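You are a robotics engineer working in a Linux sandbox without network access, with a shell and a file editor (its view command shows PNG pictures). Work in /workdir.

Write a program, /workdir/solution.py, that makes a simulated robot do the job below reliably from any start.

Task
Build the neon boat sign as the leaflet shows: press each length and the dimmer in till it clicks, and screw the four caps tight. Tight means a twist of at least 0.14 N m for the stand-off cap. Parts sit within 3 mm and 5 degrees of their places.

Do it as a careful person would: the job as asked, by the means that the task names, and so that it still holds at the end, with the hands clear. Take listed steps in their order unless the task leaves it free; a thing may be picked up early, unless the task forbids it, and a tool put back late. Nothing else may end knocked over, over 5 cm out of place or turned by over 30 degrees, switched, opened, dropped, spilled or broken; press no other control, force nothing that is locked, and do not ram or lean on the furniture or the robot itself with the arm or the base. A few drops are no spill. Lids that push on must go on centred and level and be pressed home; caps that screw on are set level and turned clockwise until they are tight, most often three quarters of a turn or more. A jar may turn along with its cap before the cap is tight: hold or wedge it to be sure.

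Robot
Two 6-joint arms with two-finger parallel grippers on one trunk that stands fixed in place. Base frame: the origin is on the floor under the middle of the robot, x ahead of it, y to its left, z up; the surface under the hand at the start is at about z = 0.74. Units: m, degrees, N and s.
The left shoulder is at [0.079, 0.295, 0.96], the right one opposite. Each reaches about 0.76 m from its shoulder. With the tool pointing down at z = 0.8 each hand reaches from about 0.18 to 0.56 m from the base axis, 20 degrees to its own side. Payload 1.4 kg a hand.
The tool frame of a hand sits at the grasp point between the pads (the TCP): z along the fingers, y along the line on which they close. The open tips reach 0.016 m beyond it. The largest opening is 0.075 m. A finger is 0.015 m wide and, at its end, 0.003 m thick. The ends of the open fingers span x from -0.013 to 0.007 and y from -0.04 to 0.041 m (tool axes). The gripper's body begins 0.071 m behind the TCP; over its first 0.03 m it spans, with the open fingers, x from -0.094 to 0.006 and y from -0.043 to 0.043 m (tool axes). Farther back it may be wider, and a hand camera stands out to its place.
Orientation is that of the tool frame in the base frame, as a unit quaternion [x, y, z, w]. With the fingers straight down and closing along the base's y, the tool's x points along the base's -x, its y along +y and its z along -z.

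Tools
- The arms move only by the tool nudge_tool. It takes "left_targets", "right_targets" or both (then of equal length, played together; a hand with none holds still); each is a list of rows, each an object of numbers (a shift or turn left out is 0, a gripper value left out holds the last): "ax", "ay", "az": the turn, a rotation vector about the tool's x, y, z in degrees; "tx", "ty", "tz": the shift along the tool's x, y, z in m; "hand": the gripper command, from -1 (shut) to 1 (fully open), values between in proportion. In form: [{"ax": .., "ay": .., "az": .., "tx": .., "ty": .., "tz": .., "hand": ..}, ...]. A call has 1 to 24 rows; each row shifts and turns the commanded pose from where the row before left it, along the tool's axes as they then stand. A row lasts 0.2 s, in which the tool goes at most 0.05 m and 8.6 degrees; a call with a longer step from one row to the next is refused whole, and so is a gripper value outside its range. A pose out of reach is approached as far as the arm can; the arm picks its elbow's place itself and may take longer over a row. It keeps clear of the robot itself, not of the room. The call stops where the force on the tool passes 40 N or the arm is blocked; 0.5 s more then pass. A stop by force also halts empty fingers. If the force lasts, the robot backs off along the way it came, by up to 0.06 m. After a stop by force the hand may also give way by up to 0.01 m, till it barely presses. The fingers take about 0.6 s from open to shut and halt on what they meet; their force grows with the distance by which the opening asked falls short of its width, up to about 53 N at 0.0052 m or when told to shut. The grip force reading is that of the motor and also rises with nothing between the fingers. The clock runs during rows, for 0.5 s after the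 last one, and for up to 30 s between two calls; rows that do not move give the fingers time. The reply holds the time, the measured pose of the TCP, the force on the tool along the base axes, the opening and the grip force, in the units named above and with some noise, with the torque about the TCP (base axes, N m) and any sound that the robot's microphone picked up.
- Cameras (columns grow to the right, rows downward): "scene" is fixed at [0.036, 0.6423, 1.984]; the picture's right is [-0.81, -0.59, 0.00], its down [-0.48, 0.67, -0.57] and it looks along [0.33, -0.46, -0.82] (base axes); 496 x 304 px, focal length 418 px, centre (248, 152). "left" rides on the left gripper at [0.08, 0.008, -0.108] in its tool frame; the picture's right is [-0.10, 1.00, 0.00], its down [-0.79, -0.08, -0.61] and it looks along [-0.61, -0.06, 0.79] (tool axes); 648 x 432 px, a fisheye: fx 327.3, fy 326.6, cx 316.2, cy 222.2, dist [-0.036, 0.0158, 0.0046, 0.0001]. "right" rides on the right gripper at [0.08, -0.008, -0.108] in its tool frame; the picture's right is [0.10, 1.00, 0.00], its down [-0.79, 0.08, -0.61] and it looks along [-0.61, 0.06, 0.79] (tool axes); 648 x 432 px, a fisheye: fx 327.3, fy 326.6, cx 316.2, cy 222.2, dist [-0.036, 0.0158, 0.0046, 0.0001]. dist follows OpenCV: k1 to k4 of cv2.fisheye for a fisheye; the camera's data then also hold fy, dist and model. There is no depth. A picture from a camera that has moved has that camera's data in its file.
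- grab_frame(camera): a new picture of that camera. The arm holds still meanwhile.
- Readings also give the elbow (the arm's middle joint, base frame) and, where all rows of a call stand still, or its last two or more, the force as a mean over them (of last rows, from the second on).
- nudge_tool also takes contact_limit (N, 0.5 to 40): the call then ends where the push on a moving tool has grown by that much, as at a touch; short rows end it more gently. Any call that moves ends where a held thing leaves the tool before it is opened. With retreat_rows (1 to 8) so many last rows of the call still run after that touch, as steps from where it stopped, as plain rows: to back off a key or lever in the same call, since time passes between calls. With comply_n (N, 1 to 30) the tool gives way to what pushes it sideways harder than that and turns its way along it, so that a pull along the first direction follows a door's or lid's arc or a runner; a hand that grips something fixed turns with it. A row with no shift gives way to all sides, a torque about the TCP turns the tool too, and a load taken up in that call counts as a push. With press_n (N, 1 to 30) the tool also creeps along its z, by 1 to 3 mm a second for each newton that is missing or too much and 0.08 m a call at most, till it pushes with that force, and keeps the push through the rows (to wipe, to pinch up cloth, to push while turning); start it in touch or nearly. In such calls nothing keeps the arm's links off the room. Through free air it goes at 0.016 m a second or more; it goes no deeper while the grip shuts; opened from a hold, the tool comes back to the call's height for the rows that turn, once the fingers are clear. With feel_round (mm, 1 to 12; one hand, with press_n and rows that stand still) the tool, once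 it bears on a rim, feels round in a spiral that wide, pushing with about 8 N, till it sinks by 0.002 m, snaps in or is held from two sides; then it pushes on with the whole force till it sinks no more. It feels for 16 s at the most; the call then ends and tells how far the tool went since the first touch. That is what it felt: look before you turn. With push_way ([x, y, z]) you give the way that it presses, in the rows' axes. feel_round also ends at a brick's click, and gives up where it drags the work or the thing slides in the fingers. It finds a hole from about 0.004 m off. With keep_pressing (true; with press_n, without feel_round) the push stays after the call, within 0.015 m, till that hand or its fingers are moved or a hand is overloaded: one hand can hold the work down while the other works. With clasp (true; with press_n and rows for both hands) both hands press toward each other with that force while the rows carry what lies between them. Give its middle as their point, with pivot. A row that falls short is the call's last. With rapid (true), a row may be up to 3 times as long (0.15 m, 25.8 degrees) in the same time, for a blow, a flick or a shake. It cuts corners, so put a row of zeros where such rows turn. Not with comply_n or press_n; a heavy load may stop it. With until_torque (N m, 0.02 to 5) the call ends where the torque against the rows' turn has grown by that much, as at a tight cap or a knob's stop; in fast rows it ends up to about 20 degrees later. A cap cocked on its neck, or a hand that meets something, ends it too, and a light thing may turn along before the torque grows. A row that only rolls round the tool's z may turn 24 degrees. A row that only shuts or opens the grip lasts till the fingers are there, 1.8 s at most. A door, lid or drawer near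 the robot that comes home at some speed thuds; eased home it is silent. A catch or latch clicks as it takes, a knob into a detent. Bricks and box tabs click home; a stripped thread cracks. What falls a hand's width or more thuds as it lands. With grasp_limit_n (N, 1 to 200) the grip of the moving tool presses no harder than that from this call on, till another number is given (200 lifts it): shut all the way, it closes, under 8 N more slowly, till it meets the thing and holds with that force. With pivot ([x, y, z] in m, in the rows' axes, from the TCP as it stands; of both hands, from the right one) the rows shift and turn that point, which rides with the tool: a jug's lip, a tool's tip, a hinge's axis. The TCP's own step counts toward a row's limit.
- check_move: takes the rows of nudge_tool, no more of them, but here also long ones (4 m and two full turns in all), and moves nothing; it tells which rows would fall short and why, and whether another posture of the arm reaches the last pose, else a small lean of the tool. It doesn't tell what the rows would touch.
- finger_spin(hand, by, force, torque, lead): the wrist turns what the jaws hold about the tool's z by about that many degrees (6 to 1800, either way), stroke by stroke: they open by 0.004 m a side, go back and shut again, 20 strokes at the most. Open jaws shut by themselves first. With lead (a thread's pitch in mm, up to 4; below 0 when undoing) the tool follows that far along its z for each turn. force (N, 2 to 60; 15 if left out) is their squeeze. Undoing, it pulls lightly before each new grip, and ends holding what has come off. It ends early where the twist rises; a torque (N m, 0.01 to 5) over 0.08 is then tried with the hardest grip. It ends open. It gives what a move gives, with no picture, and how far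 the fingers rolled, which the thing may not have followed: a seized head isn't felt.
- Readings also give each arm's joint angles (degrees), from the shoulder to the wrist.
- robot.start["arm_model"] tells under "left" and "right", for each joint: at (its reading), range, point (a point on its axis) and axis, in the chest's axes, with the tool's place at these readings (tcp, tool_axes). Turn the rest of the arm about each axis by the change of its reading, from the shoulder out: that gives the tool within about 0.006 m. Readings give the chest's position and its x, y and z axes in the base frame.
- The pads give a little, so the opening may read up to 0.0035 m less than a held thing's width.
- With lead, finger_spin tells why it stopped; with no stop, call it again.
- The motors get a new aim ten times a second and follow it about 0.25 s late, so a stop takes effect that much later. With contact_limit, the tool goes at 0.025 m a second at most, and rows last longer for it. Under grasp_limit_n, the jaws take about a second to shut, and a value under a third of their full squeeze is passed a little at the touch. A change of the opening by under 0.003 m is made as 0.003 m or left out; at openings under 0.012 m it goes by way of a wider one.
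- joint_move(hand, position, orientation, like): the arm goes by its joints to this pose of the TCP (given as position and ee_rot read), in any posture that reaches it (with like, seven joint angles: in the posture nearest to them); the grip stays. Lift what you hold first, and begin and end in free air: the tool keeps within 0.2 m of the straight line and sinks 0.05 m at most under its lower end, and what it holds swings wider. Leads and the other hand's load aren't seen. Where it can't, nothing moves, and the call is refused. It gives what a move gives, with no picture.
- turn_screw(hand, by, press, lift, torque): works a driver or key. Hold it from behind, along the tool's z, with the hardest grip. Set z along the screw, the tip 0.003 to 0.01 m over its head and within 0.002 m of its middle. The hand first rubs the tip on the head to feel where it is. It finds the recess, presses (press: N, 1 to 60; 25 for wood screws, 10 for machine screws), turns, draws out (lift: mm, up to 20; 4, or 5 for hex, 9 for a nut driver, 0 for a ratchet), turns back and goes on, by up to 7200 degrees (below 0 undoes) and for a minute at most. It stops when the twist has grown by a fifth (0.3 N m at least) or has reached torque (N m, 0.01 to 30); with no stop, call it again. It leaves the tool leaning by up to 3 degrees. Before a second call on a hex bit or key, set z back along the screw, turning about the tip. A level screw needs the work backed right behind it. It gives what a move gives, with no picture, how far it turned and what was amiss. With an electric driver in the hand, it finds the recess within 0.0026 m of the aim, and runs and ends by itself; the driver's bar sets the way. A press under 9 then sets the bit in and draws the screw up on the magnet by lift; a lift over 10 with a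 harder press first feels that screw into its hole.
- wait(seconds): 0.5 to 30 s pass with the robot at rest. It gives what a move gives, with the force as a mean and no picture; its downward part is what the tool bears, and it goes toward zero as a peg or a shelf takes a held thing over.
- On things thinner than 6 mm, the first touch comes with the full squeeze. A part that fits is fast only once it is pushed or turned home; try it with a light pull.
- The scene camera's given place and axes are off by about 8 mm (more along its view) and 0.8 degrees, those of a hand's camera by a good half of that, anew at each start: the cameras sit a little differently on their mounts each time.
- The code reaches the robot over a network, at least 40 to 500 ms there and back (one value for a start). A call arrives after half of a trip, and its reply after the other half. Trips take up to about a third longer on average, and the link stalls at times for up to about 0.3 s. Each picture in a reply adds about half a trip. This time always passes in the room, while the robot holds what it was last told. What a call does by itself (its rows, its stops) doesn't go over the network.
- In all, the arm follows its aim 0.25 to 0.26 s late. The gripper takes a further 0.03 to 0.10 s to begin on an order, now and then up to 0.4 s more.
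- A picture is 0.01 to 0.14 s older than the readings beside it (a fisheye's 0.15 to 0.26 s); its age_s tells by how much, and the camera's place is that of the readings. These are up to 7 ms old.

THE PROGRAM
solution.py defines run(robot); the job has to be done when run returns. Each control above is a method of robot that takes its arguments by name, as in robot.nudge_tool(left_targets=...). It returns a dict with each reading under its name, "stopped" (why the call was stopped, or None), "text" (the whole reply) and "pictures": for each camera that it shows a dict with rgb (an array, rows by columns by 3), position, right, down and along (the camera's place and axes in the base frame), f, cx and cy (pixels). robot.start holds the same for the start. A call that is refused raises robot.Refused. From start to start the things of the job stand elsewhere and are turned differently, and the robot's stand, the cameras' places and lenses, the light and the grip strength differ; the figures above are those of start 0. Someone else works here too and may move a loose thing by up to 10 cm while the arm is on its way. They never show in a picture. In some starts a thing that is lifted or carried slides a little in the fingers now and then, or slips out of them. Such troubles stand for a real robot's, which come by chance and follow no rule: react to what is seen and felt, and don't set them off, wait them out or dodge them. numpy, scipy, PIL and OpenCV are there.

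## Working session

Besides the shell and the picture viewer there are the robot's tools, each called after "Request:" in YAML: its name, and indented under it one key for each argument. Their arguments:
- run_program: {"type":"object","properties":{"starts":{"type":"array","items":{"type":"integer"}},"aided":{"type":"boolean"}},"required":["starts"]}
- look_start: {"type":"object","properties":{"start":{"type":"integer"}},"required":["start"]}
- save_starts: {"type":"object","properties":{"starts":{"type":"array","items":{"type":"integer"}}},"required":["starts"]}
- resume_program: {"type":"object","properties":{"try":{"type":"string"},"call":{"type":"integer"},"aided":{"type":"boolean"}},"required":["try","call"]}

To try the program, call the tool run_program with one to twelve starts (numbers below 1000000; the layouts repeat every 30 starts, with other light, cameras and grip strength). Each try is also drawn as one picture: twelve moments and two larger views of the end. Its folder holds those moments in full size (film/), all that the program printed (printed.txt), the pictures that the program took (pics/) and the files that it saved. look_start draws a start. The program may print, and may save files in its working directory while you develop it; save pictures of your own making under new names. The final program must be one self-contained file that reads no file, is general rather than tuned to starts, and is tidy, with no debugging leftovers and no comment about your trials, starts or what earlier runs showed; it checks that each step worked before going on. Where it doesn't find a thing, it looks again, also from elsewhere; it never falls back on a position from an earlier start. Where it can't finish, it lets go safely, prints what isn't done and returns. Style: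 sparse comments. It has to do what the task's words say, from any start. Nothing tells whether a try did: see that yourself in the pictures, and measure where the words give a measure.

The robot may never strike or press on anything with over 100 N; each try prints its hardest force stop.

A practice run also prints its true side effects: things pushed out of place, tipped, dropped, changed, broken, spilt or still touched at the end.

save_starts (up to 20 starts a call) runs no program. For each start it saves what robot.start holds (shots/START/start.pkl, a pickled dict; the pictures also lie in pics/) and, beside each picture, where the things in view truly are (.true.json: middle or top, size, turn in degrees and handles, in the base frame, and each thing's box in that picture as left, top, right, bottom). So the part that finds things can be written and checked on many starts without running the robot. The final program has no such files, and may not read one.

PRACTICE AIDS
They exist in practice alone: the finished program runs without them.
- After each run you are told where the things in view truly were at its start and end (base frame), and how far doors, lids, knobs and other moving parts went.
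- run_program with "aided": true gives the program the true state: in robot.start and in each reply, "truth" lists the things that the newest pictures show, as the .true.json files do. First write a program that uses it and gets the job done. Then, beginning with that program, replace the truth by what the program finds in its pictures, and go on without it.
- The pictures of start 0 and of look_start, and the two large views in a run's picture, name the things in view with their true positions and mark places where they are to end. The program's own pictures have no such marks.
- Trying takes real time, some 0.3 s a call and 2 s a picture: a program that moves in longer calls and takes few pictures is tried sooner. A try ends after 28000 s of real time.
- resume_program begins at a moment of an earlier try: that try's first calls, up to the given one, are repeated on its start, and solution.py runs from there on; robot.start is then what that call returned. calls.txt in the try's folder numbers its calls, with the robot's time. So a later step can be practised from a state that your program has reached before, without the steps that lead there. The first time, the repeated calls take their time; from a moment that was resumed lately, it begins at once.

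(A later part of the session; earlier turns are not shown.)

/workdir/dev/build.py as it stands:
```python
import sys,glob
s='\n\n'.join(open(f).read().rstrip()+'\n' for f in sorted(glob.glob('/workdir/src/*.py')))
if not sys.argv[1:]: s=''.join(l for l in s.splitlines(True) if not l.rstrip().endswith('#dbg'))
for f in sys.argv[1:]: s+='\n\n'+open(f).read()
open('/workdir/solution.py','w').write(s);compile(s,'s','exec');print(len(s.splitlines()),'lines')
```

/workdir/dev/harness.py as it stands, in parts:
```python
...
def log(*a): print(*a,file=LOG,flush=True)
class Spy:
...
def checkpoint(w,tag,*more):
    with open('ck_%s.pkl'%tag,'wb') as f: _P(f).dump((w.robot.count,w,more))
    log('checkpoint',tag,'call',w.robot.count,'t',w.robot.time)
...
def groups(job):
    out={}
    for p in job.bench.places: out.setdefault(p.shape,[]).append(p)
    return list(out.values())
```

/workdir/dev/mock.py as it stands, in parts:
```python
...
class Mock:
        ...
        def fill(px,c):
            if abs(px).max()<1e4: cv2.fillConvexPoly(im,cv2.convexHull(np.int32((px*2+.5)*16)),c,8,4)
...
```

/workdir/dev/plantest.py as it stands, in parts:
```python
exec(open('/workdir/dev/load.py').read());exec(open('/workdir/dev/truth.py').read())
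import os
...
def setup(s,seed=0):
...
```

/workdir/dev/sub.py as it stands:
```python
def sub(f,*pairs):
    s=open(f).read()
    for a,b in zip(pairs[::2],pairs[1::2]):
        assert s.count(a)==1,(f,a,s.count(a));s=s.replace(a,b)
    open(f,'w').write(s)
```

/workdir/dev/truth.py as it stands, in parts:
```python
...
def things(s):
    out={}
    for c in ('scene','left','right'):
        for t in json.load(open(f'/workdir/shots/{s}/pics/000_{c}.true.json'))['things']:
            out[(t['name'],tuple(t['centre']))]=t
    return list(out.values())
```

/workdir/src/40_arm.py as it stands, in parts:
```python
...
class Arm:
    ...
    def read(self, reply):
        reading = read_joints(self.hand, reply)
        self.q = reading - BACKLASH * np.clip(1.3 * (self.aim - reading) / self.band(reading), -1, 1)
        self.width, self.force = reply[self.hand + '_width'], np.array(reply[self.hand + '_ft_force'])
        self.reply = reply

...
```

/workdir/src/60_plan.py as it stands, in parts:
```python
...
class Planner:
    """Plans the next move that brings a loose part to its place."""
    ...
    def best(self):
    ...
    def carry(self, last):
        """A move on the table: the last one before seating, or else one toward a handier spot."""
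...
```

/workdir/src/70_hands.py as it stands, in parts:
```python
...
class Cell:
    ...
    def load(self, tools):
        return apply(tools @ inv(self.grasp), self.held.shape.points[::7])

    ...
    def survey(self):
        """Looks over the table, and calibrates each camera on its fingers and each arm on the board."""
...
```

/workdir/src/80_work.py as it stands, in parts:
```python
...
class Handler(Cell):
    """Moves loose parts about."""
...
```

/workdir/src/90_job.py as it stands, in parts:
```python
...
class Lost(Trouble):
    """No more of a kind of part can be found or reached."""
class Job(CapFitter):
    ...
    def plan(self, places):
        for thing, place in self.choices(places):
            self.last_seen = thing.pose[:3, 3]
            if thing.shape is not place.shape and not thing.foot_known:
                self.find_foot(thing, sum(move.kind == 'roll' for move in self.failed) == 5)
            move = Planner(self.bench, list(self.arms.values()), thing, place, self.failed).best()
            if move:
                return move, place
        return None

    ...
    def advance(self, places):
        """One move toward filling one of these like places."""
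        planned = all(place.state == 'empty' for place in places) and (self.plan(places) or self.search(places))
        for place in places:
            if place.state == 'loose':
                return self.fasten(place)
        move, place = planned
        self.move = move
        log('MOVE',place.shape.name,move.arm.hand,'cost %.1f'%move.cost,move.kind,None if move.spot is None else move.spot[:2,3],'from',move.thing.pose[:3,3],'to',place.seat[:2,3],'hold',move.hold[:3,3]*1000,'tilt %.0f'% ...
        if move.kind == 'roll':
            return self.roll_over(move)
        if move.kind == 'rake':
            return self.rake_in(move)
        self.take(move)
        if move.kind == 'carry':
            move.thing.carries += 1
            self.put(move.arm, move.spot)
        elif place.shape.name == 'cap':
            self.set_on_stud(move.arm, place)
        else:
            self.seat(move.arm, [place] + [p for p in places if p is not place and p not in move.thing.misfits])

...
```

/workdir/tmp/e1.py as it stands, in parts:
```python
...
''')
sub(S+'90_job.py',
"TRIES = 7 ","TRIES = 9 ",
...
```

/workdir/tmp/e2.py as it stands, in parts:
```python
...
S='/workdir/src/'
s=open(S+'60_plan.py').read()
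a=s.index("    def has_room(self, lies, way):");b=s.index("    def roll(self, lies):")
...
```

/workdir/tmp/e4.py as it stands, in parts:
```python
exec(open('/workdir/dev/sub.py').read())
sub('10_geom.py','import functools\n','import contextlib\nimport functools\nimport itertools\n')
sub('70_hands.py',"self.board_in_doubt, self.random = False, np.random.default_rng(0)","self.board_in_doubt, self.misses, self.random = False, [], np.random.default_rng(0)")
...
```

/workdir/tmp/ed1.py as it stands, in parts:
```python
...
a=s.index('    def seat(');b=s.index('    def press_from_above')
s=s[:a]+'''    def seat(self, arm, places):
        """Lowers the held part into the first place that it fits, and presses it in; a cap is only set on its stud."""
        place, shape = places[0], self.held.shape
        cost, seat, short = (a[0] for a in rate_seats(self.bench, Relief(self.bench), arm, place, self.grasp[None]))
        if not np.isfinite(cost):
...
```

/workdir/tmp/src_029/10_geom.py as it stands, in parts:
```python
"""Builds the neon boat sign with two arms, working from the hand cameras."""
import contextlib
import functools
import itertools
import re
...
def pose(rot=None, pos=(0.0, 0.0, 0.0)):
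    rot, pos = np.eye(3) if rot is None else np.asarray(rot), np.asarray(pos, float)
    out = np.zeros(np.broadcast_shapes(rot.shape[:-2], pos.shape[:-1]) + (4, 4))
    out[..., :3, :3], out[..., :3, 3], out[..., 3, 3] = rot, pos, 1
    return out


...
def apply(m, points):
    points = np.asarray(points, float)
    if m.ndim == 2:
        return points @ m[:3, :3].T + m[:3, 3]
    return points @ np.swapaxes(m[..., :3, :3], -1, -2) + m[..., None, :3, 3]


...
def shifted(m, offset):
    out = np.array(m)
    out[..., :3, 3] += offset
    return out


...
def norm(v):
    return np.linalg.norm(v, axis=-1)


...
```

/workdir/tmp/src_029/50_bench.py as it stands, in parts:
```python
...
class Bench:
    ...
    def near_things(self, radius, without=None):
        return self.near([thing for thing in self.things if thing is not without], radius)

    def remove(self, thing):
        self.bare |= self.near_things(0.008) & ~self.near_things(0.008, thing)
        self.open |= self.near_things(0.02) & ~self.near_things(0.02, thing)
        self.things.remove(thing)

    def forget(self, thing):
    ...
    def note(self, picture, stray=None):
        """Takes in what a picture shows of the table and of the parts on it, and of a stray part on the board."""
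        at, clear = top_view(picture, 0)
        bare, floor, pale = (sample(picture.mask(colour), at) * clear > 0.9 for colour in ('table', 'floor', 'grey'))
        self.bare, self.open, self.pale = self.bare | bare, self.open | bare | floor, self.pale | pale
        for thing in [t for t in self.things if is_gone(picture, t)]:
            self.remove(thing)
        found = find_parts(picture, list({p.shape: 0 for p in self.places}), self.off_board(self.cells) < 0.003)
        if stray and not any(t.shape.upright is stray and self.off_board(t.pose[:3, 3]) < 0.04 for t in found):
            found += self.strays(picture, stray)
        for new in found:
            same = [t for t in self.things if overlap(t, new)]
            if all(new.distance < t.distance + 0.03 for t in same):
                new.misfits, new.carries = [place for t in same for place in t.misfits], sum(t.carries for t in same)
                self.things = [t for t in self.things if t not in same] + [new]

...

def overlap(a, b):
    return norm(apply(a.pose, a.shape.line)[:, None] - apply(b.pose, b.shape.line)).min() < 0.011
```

```bash
cd /workdir && cat > tmp/e3.py <<'E'
import sys;sys.path.insert(0,'/workdir/dev')
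from sub import sub
S='/workdir/src/'
sub(S+'10_geom.py',"import contextlib\n","import contextlib\nimport copy\n")
sub(S+'50_bench.py',
'''        self.bare |= self.near_things(0.008) & ~self.near_things(0.008, thing)
        self.open |= self.near_things(0.02) & ~self.near_things(0.02, thing)
        self.things.remove(thing)
''','''        self.bare = self.bare | self.near_things(0.008) & ~self.near_things(0.008, thing)
        self.open = self.open | self.near_things(0.02) & ~self.near_things(0.02, thing)
        self.things = [t for t in self.things if t is not thing]

    def without(self, thing):
        bench = copy.copy(self)
        bench.remove(thing)
        return bench
''',
'''def overlap(a, b):
    return norm(apply(a.pose, a.shape.line)[:, None] - apply(b.pose, b.shape.line)).min() < 0.011
''','''def apart(a, b):
    return norm(apply(a.pose, a.shape.line)[:, None] - apply(b.pose, b.shape.line)).min()
''',
"if overlap(t, new)]","if apart(t, new) < 0.011]")
s=open(S+'60_plan.py').read()
s+='''

def plan_move(bench, arms, thing, place, failed):
    """The next move for a part, or one that takes a neighbour out of its way if that is a great help."""
    move = Planner(bench, arms, thing, place, failed).best()
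    cost = move.cost if move else np.inf
    neighbours = [t for t in bench.things if t is not thing and t.carries < 3 and apart(t, thing) < 0.07] if cost > 12 else []
    for other in sorted(neighbours, key=lambda other: apart(other, thing)):
        freed = Planner(bench.without(other), arms, thing, place, failed).best()
        if freed and freed.cost + 5 < cost:
            its_place = next(p for p in bench.places if p.shape is other.shape.upright)
            clearing = Planner(bench, arms, other, its_place, failed).carry(False)
            if clearing and clearing.cost < cost:
                return clearing
    return move
'''
open(S+'60_plan.py','w').write(s)
sub(S+'90_job.py',"move = Planner(self.bench, list(self.arms.values()), thing, place, self.failed).best()","move = plan_move(self.bench, list(self.arms.values()), thing, place, self.failed)",
"log('MOVE',place.shape.name,","log('MOVE',move.thing.shape.name,")
E
python3 tmp/e3.py && python3 dev/build.py dev/harness.py dev/x12.py && cat > tmp/t1.py <<'E'
import sys;sys.argv=sys.argv[:1]
exec(open('/workdir/dev/plantest.py').read().split("if __name__")[0])
for dx in (0,.008,.016):
  bench,arms=setup(22)
  th=[t for t in bench.things if t.shape.name=='pennant'][0];th.pose=shifted(th.pose,(dx,0,0))
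  place=[p for p in bench.places if p.shape is th.shape.upright][0]
  for k in range(2):
    t=time.time();m=plan_move(bench,arms,th,place,[]);print(dx,m and (m.kind,m.thing.shape.name,m.cost,m.spot[:2,3]),time.time()-t)
    if not m or m.thing is th: break
    bench.remove(m.thing);m.thing.pose=m.spot;bench.things.append(m.thing)
E
OMP_NUM_THREADS=1 python3 tmp/t1.py; grep -n "things.remove\|for thing in \[t for" src/*.py; cat dev/mock.py | head -120
```

```text
2583 lines
0 ('carry', 'pennant', np.float64(12.585030522236867), array([ 0.344, -0.072])) 1.2622134685516357
0.008 ('carry', 'long gleam', np.float64(5.628055599907814), array([0.344, 0.   ])) 3.297213077545166
0.008 ('rake', 'pennant', np.float64(10.677823624060641), array([ 0.029, -0.048])) 0.443920373916626
0.016 ('carry', 'long gleam', np.float64(5.628055599907814), array([0.344, 0.   ])) 2.962550640106201
0.016 ('rake', 'pennant', np.float64(11.475496145141406), array([ 0.03 , -0.048])) 0.3584024906158447
src/50_bench.py:118:        self.things.remove(thing)
src/50_bench.py:125:        for thing in [t for t in self.things if is_gone(picture, t)]:
# crude stand-in for the robot: play-operator joints, flat-shaded pictures, height-only contact.  usage: mock.py START [troubles]
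import os,sys,time as _t
exec(open('/workdir/dev/plantest.py').read().split("if __name__")[0])
RGB=dict(red=(200,40,40),orange=(240,140,30),yellow=(235,220,60),green=(40,200,60),blue=(30,110,230),purple=(140,60,200),pink=(240,130,190),white=(230,230,230),grey=(130,130,132),steel=(150,150,152))
class Mock:
    class Refused(Exception): pass
    def __init__(s,start,trouble=0):
        s.start=pickle.load(open(f'/workdir/shots/{start%40}/start.pkl','rb'));s.t=0;s.rng=np.random.default_rng(start);s.trouble=trouble
        b,_=setup(start%40);s.board=b.board;s.things=b.things;s.places=b.places
        s.q={h:read_joints(h,s.start) for h in SIDE};s.aim={h:v.copy() for h,v in s.q.items()};s.w={h:.075 for h in SIDE};s.F={h:np.zeros(3) for h in SIDE}
        s.err={h:ERROR_MEAN+ERROR_SPREAD*s.rng.normal(size=18)*.6 for h in SIDE};s.held={};s.text='';s.fixed=[];s.rays={};s.stopped=None;s.turned={}
        s.tex=np.full((1080,1440,3),45,np.uint8)
        for p in s.places[:14]: cv2.polylines(s.tex,[np.int32((apply(p.seat,p.shape.line)[:,:2]+BOARD_HALF)*4000*16)],False,(150,150,150),11,cv2.LINE_AA,4)
    def tool(s,h,q=None):
        q=s.q[h] if q is None else q;return true_tool(h,s.err[h],q+sag(h,q))
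    def reply(s):
        r=dict(time_s=s.t,stopped=s.stopped,text=s.text,pictures={});s.text='';s.stopped=None
        for h,q in s.q.items():
            q=q+BACKLASH*np.clip(s.aim[h]-q,-1,1);side=SIDE[h];r[h+'_joint angles']=[-side*q[0],q[1],0,q[2]+90,q[3],side*q[4]+90,-side*q[5]]
            r[h+'_position']=forward(h,q)[:3,3];r[h+'_width']=s.w[h];r[h+'_ft_force']=s.F[h];r[h+'_moment']=[0,0,0];r[h+'_grip_force']=0
        return r
    def seat_of(s,t,frame):
        for p in s.places:
            if p.shape is t.shape:
                for a in p.shape.turns if t.shape.name!='cap' else [yaw_of(inv(s.board@p.seat)@frame)]:
                    f=s.board@p.seat@pose(turn(2,a))
                    if norm((apply(frame,t.shape.line)-apply(f,t.shape.line))[:,:2]).max()<.0028: return f
    def floor(s,pts): return np.where((abs(apply(inv(s.board),pts)[:,:2])-BOARD_HALF).max(1)<0,BOARD_Z,TABLE_Z)
    def gap(s,h,q):
        T=s.tool(h,q);pts=apply(T,fingers(s.w[h])[::3]);g=(pts[:,2]-s.floor(pts)).min();s.on=None
        for t in s.things:
            if t is s.held.get(h,[0])[0]:
                f=T@s.held[h][1];pts=apply(f,t.shape.points[::3]);fl=s.floor(pts);seat=s.seat_of(t,f)
                if fl.max()>.75 and seat is not None: e=apply(f,t.shape.line)[:,2].mean()-BOARD_Z-.003
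                else: e=(pts[:,2]-fl-.0085*(fl>.75)).min()
                if e<g: g=e;s.on=(t,seat)
            elif h not in s.held and t.pose[2,3]>.76:
                tip=apply(T,(0,s.w[h]/2+.001,.016))
                if norm((apply(t.pose,t.shape.line)-tip)[:,:2]).min()<.004: g=tip[2]-t.pose[2,3]-.015;s.on=(t,s.seat_of(t,t.pose))
        return g
    def go(s,h,aim):
        assert np.isfinite(aim).all(),'row out of reach'
        lag=(aim+s.aim[h])/2;s.aim[h]=aim;b=np.array([.5,.1+.15*abs(weight_torque(h,s.q[h])[1]),1.15,1.15,1.1,.85])+s.rng.normal(size=6)*.05;q=np.clip(s.q[h],lag-BIAS-b,lag-BIAS+b);s.F[h]=np.zeros(3)
        if not getattr(s,'free',0) and s.tool(h,q)[2,3]<.9 and s.gap(h,q)<-1e-5 and s.gap(h,q)<s.gap(h,s.q[h]):
            J=jacobian(h,s.q[h])[:3];tau=(s.q[h]-q)*STIFFNESS;s.F[h]=np.linalg.lstsq(J.T,tau,rcond=None)[0];F=s.F[h];lo,hi=s.q[h],q
            for _ in range(6):
                mid=(lo+hi)/2
                if s.gap(h,mid)<0: hi=mid
                else: lo=mid
            q=lo;s.gap(h,hi)
            if s.on and s.on[1] is not None and F[2]>20 and s.on[0] not in s.fixed and s.on[0].shape.name!='cap': s.fixed.append(s.on[0]);s.text+='heard: snap'
        s.q[h]=q
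        if h in s.held:
            t=s.held[h][0];t.pose=s.tool(h)@s.held[h][1]
            if t.pose[2,3]>.8 and s.rng.random()<.004*s.trouble: print('  [slips out]',t.shape.name,s.t);s.drop(h);s.w[h]=0
            elif t.pose[2,3]>.8 and s.rng.random()<.01*s.trouble: print('  [slides]',t.shape.name,s.t);s.held[h]=(t,twist(np.array([.003,0,.002,0,.1,0])*s.rng.normal(size=6))@s.held[h][1])
    def drop(s,h):
        t=s.held.pop(h)[0];seat=s.seat_of(t,t.pose)
        if seat is not None and t.pose[2,3]<BOARD_Z+.011: t.pose=seat;return
        f=t.pose@(np.eye(4) if t.shape is t.shape.upright else pose(turn(0,90),(0,.0075,.006)));up=t.shape.upright;z=s.floor(f[None,:3,3])[0];z+=.0085*(z>.75)
        if f[2,2]>.75 or not up.on_side: t.shape=up;t.pose=flat_pose(*f[:2,3],z,yaw_of(f))
        else: t.shape=up.on_side;t.pose=flat_pose(*apply(f,(0,0,.0075))[:2],z,yaw_of(f)+180*(f[2,1]<0))
    def hand(s,h,v):
        w=.0375*(v+1)
        if h in s.held:
            if w>s.held[h][0].shape.width: s.drop(h);s.w[h]=w
            return
        T=s.tool(h)
        for t in s.things:
            if s.w[h]<.015<w and t.shape is not t.shape.upright:
                tips=apply(inv(t.pose)@T,[(0,y,.016) for y in(-.0065,.0065)]);tip=tips[tips[:,1].argmax()]
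                if abs(tip[0])<t.shape.line[-1,0]+.005 and -.003<tip[1]<.009 and tip[2]<.014: t.shape=t.shape.upright;t.pose=t.pose@pose(None,(0,.0135,0))
            p=apply(inv(T)@t.pose,t.shape.line+.007*UP);near=(abs(p[:,0])<.012)&(abs(p[:,1])<s.w[h]/2-t.shape.width/2+.002)&(p[:,2]<.0225)&(p[:,2]>-.005)
            if w<t.shape.width and near.any() and t not in s.fixed:
                s.held[h]=(t,shifted(inv(T)@t.pose,(0,-p[near,1].mean(),0)));s.w[h]=t.shape.width-.0003;return
        s.w[h]=w
    def nudge_tool(s,**k):
        for h in SIDE:
            rows=k.get(h+'_targets',[]);assert len(rows)<=24
            for r in rows:
                x=np.r_[[r.get(a,0) for a in('tx','ty','tz')],np.radians([r.get(a,0) for a in('ax','ay','az')])];assert np.isfinite(x).all() and norm(x[:3])<.05
                if 'hand' in r: s.hand(h,r['hand'])
                s.free='until_torque' in k or any(v[0].shape.name=='cap' and id(v[0]) in s.turned for v in s.held.values())
                s.go(h,inverse(h,forward(h,s.aim[h])@twist(x)));s.t+=.2
                if 'until_torque' in k and h in s.held:
                    i=id(s.held[h][0]);s.turned[i]=s.turned.get(i,0)+np.degrees(norm(x[3:]))
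                    if s.turned[i]>970: s.stopped='the torque grew by the amount asked';s.aim[h]=s.q[h].copy();break
            if rows: s.go(h,s.aim[h])
            for t in s.things:
                if s.trouble and t.pose[2,3]<.745 and not s.held and norm(t.pose[:3,3]-s.tool(h)[:3,3])<.12 and s.rng.random()<.02*s.trouble:
                    f=shifted(t.pose,np.r_[s.rng.uniform(-.07,.07,2),0]);L=apply(f,t.shape.line)
                    if s.floor(apply(f,t.shape.points*(1.3,2,1))).max()<.75 and all(o is t or norm(apply(o.pose,o.shape.line)[:,None]-L).min()>.03 for o in s.things): t.pose=f;print('  [moved]',t.shape.name,s.t)
        s.t+=.8;return s.reply()
    def joint_move(s,hand,position,orientation,like=None):
        s.aim[hand]=inverse(hand,pose(Rotation.from_quat(orientation).as_matrix(),position));s.go(hand,s.aim[hand]);s.t+=2;return s.reply()
    def grab_frame(s,camera):
        shot=dict(s.start['pictures'][camera]);P=Picture(shot,np.ones(3),MOUNT[camera],0);P.place(s.tool(camera))
        if camera not in s.rays:
            d=(grid(np.arange(432),np.arange(648))[:,::-1]-P.centre)/P.focal;r=norm(d);a=np.linspace(0,1.5,500);a=np.interp(r,a*np.polyval([*P.dist[::-1],1],a*a),a)
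            s.rays[camera]=np.float32(np.c_[d*(np.sin(a)/np.maximum(r,1e-9))[:,None],np.cos(a)]).reshape(432,648,3)
        M=inv(s.board)@P.camera;R=s.rays[camera]@np.float32(M[:3,:3].T);k=M[2,3]/np.maximum(-R[...,2],1e-3);at=(M[:2,3]+R[...,:2]*k[...,None]+BOARD_HALF)*4000
        im=cv2.remap(s.tex,*np.float32(at).transpose(2,0,1),cv2.INTER_LINEAR,borderValue=tuple(TABLE_RGB));im=cv2.resize(im,None,fx=2,fy=2)
        def fill(px,c):
            if abs(px).max()<1e4: cv2.fillConvexPoly(im,cv2.convexHull(np.int32((px*2+.5)*16)),c,8,4)
        for t in sorted(s.things,key=lambda t:t.pose[2,3]):
            if apply(inv(P.camera),t.pose[:3,3])[2]>.02:
                r=P.pixels(t.pose,t.shape.rings)
                for pair in zip(r,r[1:]): fill(np.concatenate(pair),(115,118,116) if t.shape.name=='cap' else RGB[t.shape.colour])
                if t.shape.name=='cap': fill(r[-1],RGB['steel'])
        for c,side in zip(FINGER_CORNERS,(SIDE[camera],-SIDE[camera])):
            c=finger(np.r_[c,[(-.05,.01,-.06)]],side,s.w[camera])
            for idx in ([0,1,2,5,4],[2,3,6,5]): fill(P.pixels(P.tool,c[idx]),(25,25,28))
        shot['rgb']=cv2.resize(im,None,fx=.5,fy=.5,interpolation=cv2.INTER_AREA);s.t+=.4;s.n=getattr(s,'n',0)+1
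        if os.environ.get('PICS'): cv2.imwrite('mock%03d.png'%(s.n-1),shot['rgb'][...,::-1])
        r=s.reply();r['pictures']={camera:shot};return r
if __name__=='__main__':
    os.makedirs('/workdir/tmp/m'+sys.argv[1],exist_ok=True);os.chdir('/workdir/tmp/m'+sys.argv[1]);m=Mock(int(sys.argv[1]),float(sys.argv[2]) if sys.argv[2:] else 0)
    import types;sol=types.ModuleType('sol');sys.modules['sol']=sol;exec(compile(open('/workdir/solution.py').read(),'/workdir/solution.py','exec'),sol.__dict__)
    t0=_t.time();sol.run(m);print('t %.0f cpu %.0f fixed %d MB %d'%(m.t,_t.time()-t0,len(m.fixed),__import__('resource').getrusage(0).ru_maxrss/1000))
```

```bash
cd /workdir && cat > dev/x14.py <<'E'
class Enough(Exception): pass
KEYS={}
for _s in range(40):
    _d=pickle.load(open('/workdir/shots/%d/start.pkl'%_s,'rb'));KEYS[(*np.round(_d['left_position'],4),*np.round(_d['right_position'],4))]=_s
del _d
R=' r2 r3 r4 r7 r9 r10'
PLAN={4:'n4 n8'+R,13:'n4'+R,17:'n2 n7 n4'+R,19:'n7'+R,22:'n4'+R,26:'n9 n12'+R,0:'n4'+R,11:'n4 n10'+R,5:'n4'+R,7:'n4'+R,14:'n0'+R,9:'n4'+R}
_adv=Job.advance
def advance(job,places):
    if job.robot.time>job.limit or open('log.txt').read().count('TROUBLE')>14: raise Enough
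    if job.mode=='r' and all(t.shape is t.shape.upright for t in job.bench.things if t.shape.upright is places[0].shape): raise Lost('rolled')
    checkpoint(job,'c%d'%job.robot.count)
    _adv(job,places)
Job.advance=advance
COUNT=[0]
_roll=Handler.roll_over
def roll_over(self, move):
    var=COUNT[0]%3;COUNT[0]+=1
    log('  ROLLVAR',var,move.thing.shape.name,move.arm.hand,'pitch %.0f roll %.0f'%(np.degrees(np.arctan2(move.hold[2,0],-move.hold[2,2])),np.degrees(np.arcsin(move.hold[2,1]))))
    move.hold=shifted(move.hold,(0,-.0012*var,0));_roll(self,move)
Handler.roll_over=roll_over
@guarded
def run(robot):
    k=np.r_[robot.start['left_position'],robot.start['right_position']];s=KEYS[min(KEYS,key=lambda a:norm(k-a))];log('start',s)
    robot=Spy(robot);job=Job(robot);job.survey();checkpoint(job,'survey');job.limit=660;COUNT[0]=s
    log('THINGS',[(t.shape.name,t.pose[:2,3].round(3).tolist()) for t in job.bench.things])
    G=groups(job)
    try:
        for item in PLAN[s].split():
            job.mode,i=item[0],int(item[1:])
            job.fill(G[i])
    except Enough: pass
    log('END',robot.time,[(p.shape.name,p.state) for p in job.bench.places if p.state!='empty'])
E
python3 dev/build.py dev/harness.py dev/x14.py && (OMP_NUM_THREADS=1 timeout 280 python3 dev/mock.py 19 & OMP_NUM_THREADS=1 timeout 280 python3 dev/mock.py 13; wait); grep -vE "^  (hold|board|off|hover|spot|ways|push)|checkpoint" tmp/m19/log.txt | cut -c1-220 | head -50; grep -E "TROUBLE|END|overlook|UNSET" tmp/m13/log.txt | cut -c1-200
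```

```text
2600 lines
t 590 cpu 39 fixed 0 MB 274
t 672 cpu 47 fixed 1 MB 289
start 19
mount left 324 0.8181818181818182 [0.24 0.68 0.26 0.13 0.14 0.24] [ 0.59  0.49  2.11  0.58 -0.23  0.09]
mount right 285 0.7196969696969697 [0.25 0.69 0.28 0.14 0.14 0.24] [-0.28  0.18  2.12  0.4   0.12 -0.  ]
THINGS [('pennant', [0.413, 0.332]), ('jib', [0.585, 0.402]), ('dimmer', [0.606, 0.294]), ('long gleam', [0.545, 0.248]), ('hull', [0.34, 0.172]), ('short gleam', [0.34, 0.35]), ('mast', [0.411, 0.143]), ('deck line', [0
  search 24 [0.5 0. ] [] []
  search 25 [0.5 0. ] [] []
  search 26 [0.5 0. ] [] []
  search 27 [ 0.46 -0.09] [] []
  search 28 [0.46 0.09] [] []
  search 29 [ 0.64 -0.09] [] []
  search 30 [0.64 0.09] [] []
  search 31 [ 0.28 -0.09] [] []
  search 32 [0.28 0.09] [] []
  search 33 [0.46 0.27] [] []
  search 34 [ 0.46 -0.27] [] []
  search 35 [0.64 0.27] [] []
  search 36 [ 0.64 -0.27] [('horizon', array([ 0.74, -0.48,  0.74]))] []
  FOOT 37 eye [ 165.93 -105.41  112.64] [27.1, 0.6] False
  crease 0.00
MOVE horizon right cost 11.2 carry [ 0.25 -0.6 ] from [ 0.74 -0.47  0.74] to [ 0.11 -0.02] hold [52.61 -4.53 19.32] tilt 51 t 181.5999999999988 call 88
  overlook slant 55 tilt 15 back 0.12 cost 9.0
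  close 64 1.00 [ 0.88  1.6  -0.58  0.    0.06 -0.08] open 0.03 z -0.7
  grip miss [ 0.41 -0.73  1.6   1.76 -0.9   0.79]
  put miss [-0.7   0.51  0.03  0.76 -0.77 -0.2 ] F [-1.94  2.64  7.27]
  FOOT 42 eye [  10.35 -126.3   136.84] [12.1, 0.4] False
  crease 0.00
MOVE horizon right cost 0.2 roll None from [ 0.25 -0.59  0.74] to [ 0.11 -0.02] hold [-6.4  -0.71 28.75] tilt 8 t 210.59999999999798 call 105
  ROLLVAR 1 horizon right pitch 0 roll 8
  overlook slant 24 tilt 0 back 0.09 cost 0.1
  close 58 1.00 [ 0.98  0.6  -0.11  0.01  0.   -0.18] open 0.013 z 0.1
  touch miss [ 1.41 -2.77 -5.63] F [0. 0. 0.]
  drag miss [ 2.44 -4.68 -9.5 ] tip z -2.1 F [-0.08  0.18  1.13]
  overlook slant 24 tilt 0 back 0.09 cost 0.1
  ROLLED
MOVE horizon right cost 0.8 seat None from [ 0.25 -0.61  0.74] to [ 0.11 -0.02] hold [-3.45 -0.   18.5 ] tilt 0 t 226.79999999999754 call 115
  overlook slant 22 tilt 0 back 0.09 cost 0.1
  close 71 1.00 [-0.02  0.07  0.09  0.   -0.01  0.02] open 0.033 z 0.2
  grip miss [ 0.01 -0.02 -0.06  0.53 -0.57 -0.13]
    push 23 cost 0.3 slant [0. 0.] F [-0.22 -0.13  0.68] lead [ 0.    6.34  3.49 -0.92  6.71  0.12] moved [-0.96  0.97 -1.92] w 11.7 []
    push 32 cost 0.5 slant [ 0.   -0.05] F [-0.63 -0.08  1.78] lead [-0.47  8.87  4.92 -0.88  7.84  0.13] moved [ 0.01 -0.14  0.  ] w 11.7 []
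    push 38 cost 0.7 slant [ 0.   -0.05] F [-0.69 -0.1   1.97] lead [-0.55 10.53  5.84 -1.04  9.27  0.15] moved [-0.    0.05 -0.  ] w 11.7 []
  PRESSED horizon False short 0.0
  end 258.39999999999674
  LIES 53 horizon 72 1.00 [-0.04 -0.04 -0.04 -0.04 -0.27 -0.41 -0.3  -0.37  0.27  0.78  0.4   0.65] []
TOP horizon right poke 0.0 [-0.16  0.94 31.  ] cost 0.1 tilt 0 t 262.99999999999653 call 138
  touch [ 0.02 -1.66 -1.9 ] F [0. 0. 0.]
    push 23 cost 0.3 slant [-0.05  0.  ] F [0. 0. 0.] lead [ 0.03  6.52  3.36 -4.75  1.42  0.17] moved [ -4.13   0.42 -17.13] w 0.0 []
    push 32 cost 0.5 slant [-0.05  0.  ] F [-0.43 -0.03  1.5 ] lead [ 0.04  9.08  4.53 -7.01  2.13  0.19] moved [ 0.02 -0.34 -0.05] w 0.0 []
    push 38 cost 0.6 slant [-0.05  0.  ] F [-0.33 -0.03  1.12] lead [ 0.04 10.78  5.38 -8.33  2.46  0.23] moved [-0.01  0.12 -0.04] w 0.0 []
    push 42 cost 0.7 slant [-0.05  0.  ] F [-0.34 -0.03  1.21] lead [ 0.05 11.91  5.94 -9.2   2.75  0.25] moved [ 0.   -0.05  0.  ] w 0.0 []
  overlook slant 23 tilt 0 back 0.09 cost 0.0
  overlook slant 23 tilt 0 back 0.09 cost 0.0
TROUBLE the pennant rests on another side than expected 
  overlook slant 39 tilt 8 back 0.09 cost 0.4
  overlook slant 39 tilt 8 back 0.09 cost 0.4
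TROUBLE the pennant rests on another side than expected 
  overlook slant 8 tilt 0 back 0.09 cost 0.1
  overlook slant 35 tilt 0 back 0.09 cost 0.1
  overlook slant 35 tilt 0 back 0.09 cost 0.1
TROUBLE the pennant does not lie where it was seen 
  overlook slant 33 tilt 22 back 0.09 cost 1.0
TROUBLE the pennant does not click 
TROUBLE the pennant does not click 
TROUBLE the pennant does not click 
TROUBLE the pennant does not click 
TROUBLE the pennant does not click 
TROUBLE the pennant does not lie in its place 
  overlook slant 43 tilt 8 back 0.09 cost 1.2
  overlook slant 24 tilt 0 back 0.09 cost 0.0
  overlook slant 24 tilt 0 back 0.09 cost 0.1
TROUBLE the long gleam rests on another side than expected 
  overlook slant 24 tilt 0 back 0.09 cost 0.1
  overlook slant 24 tilt 0 back 0.09 cost 0.1
TROUBLE the long gleam rests on another side than expected 
  overlook slant 8 tilt 0 back 0.09 cost 0.0
  overlook slant 23 tilt 0 back 0.09 cost 0.1
  overlook slant 23 tilt 0 back 0.09 cost 0.2
  overlook slant 33 tilt 15 back 0.09 cost 0.4
  overlook slant 33 tilt 15 back 0.09 cost 0.4
END 589.5999999999959 []
```

```bash
cd /workdir && sed -i 's/^    G=groups(job)/    G=groups(job)\n    if s in (19,22): globals()["RAKING"]=2/' dev/x14.py && python3 dev/build.py dev/harness.py dev/x14.py
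```

```text
2601 lines
```

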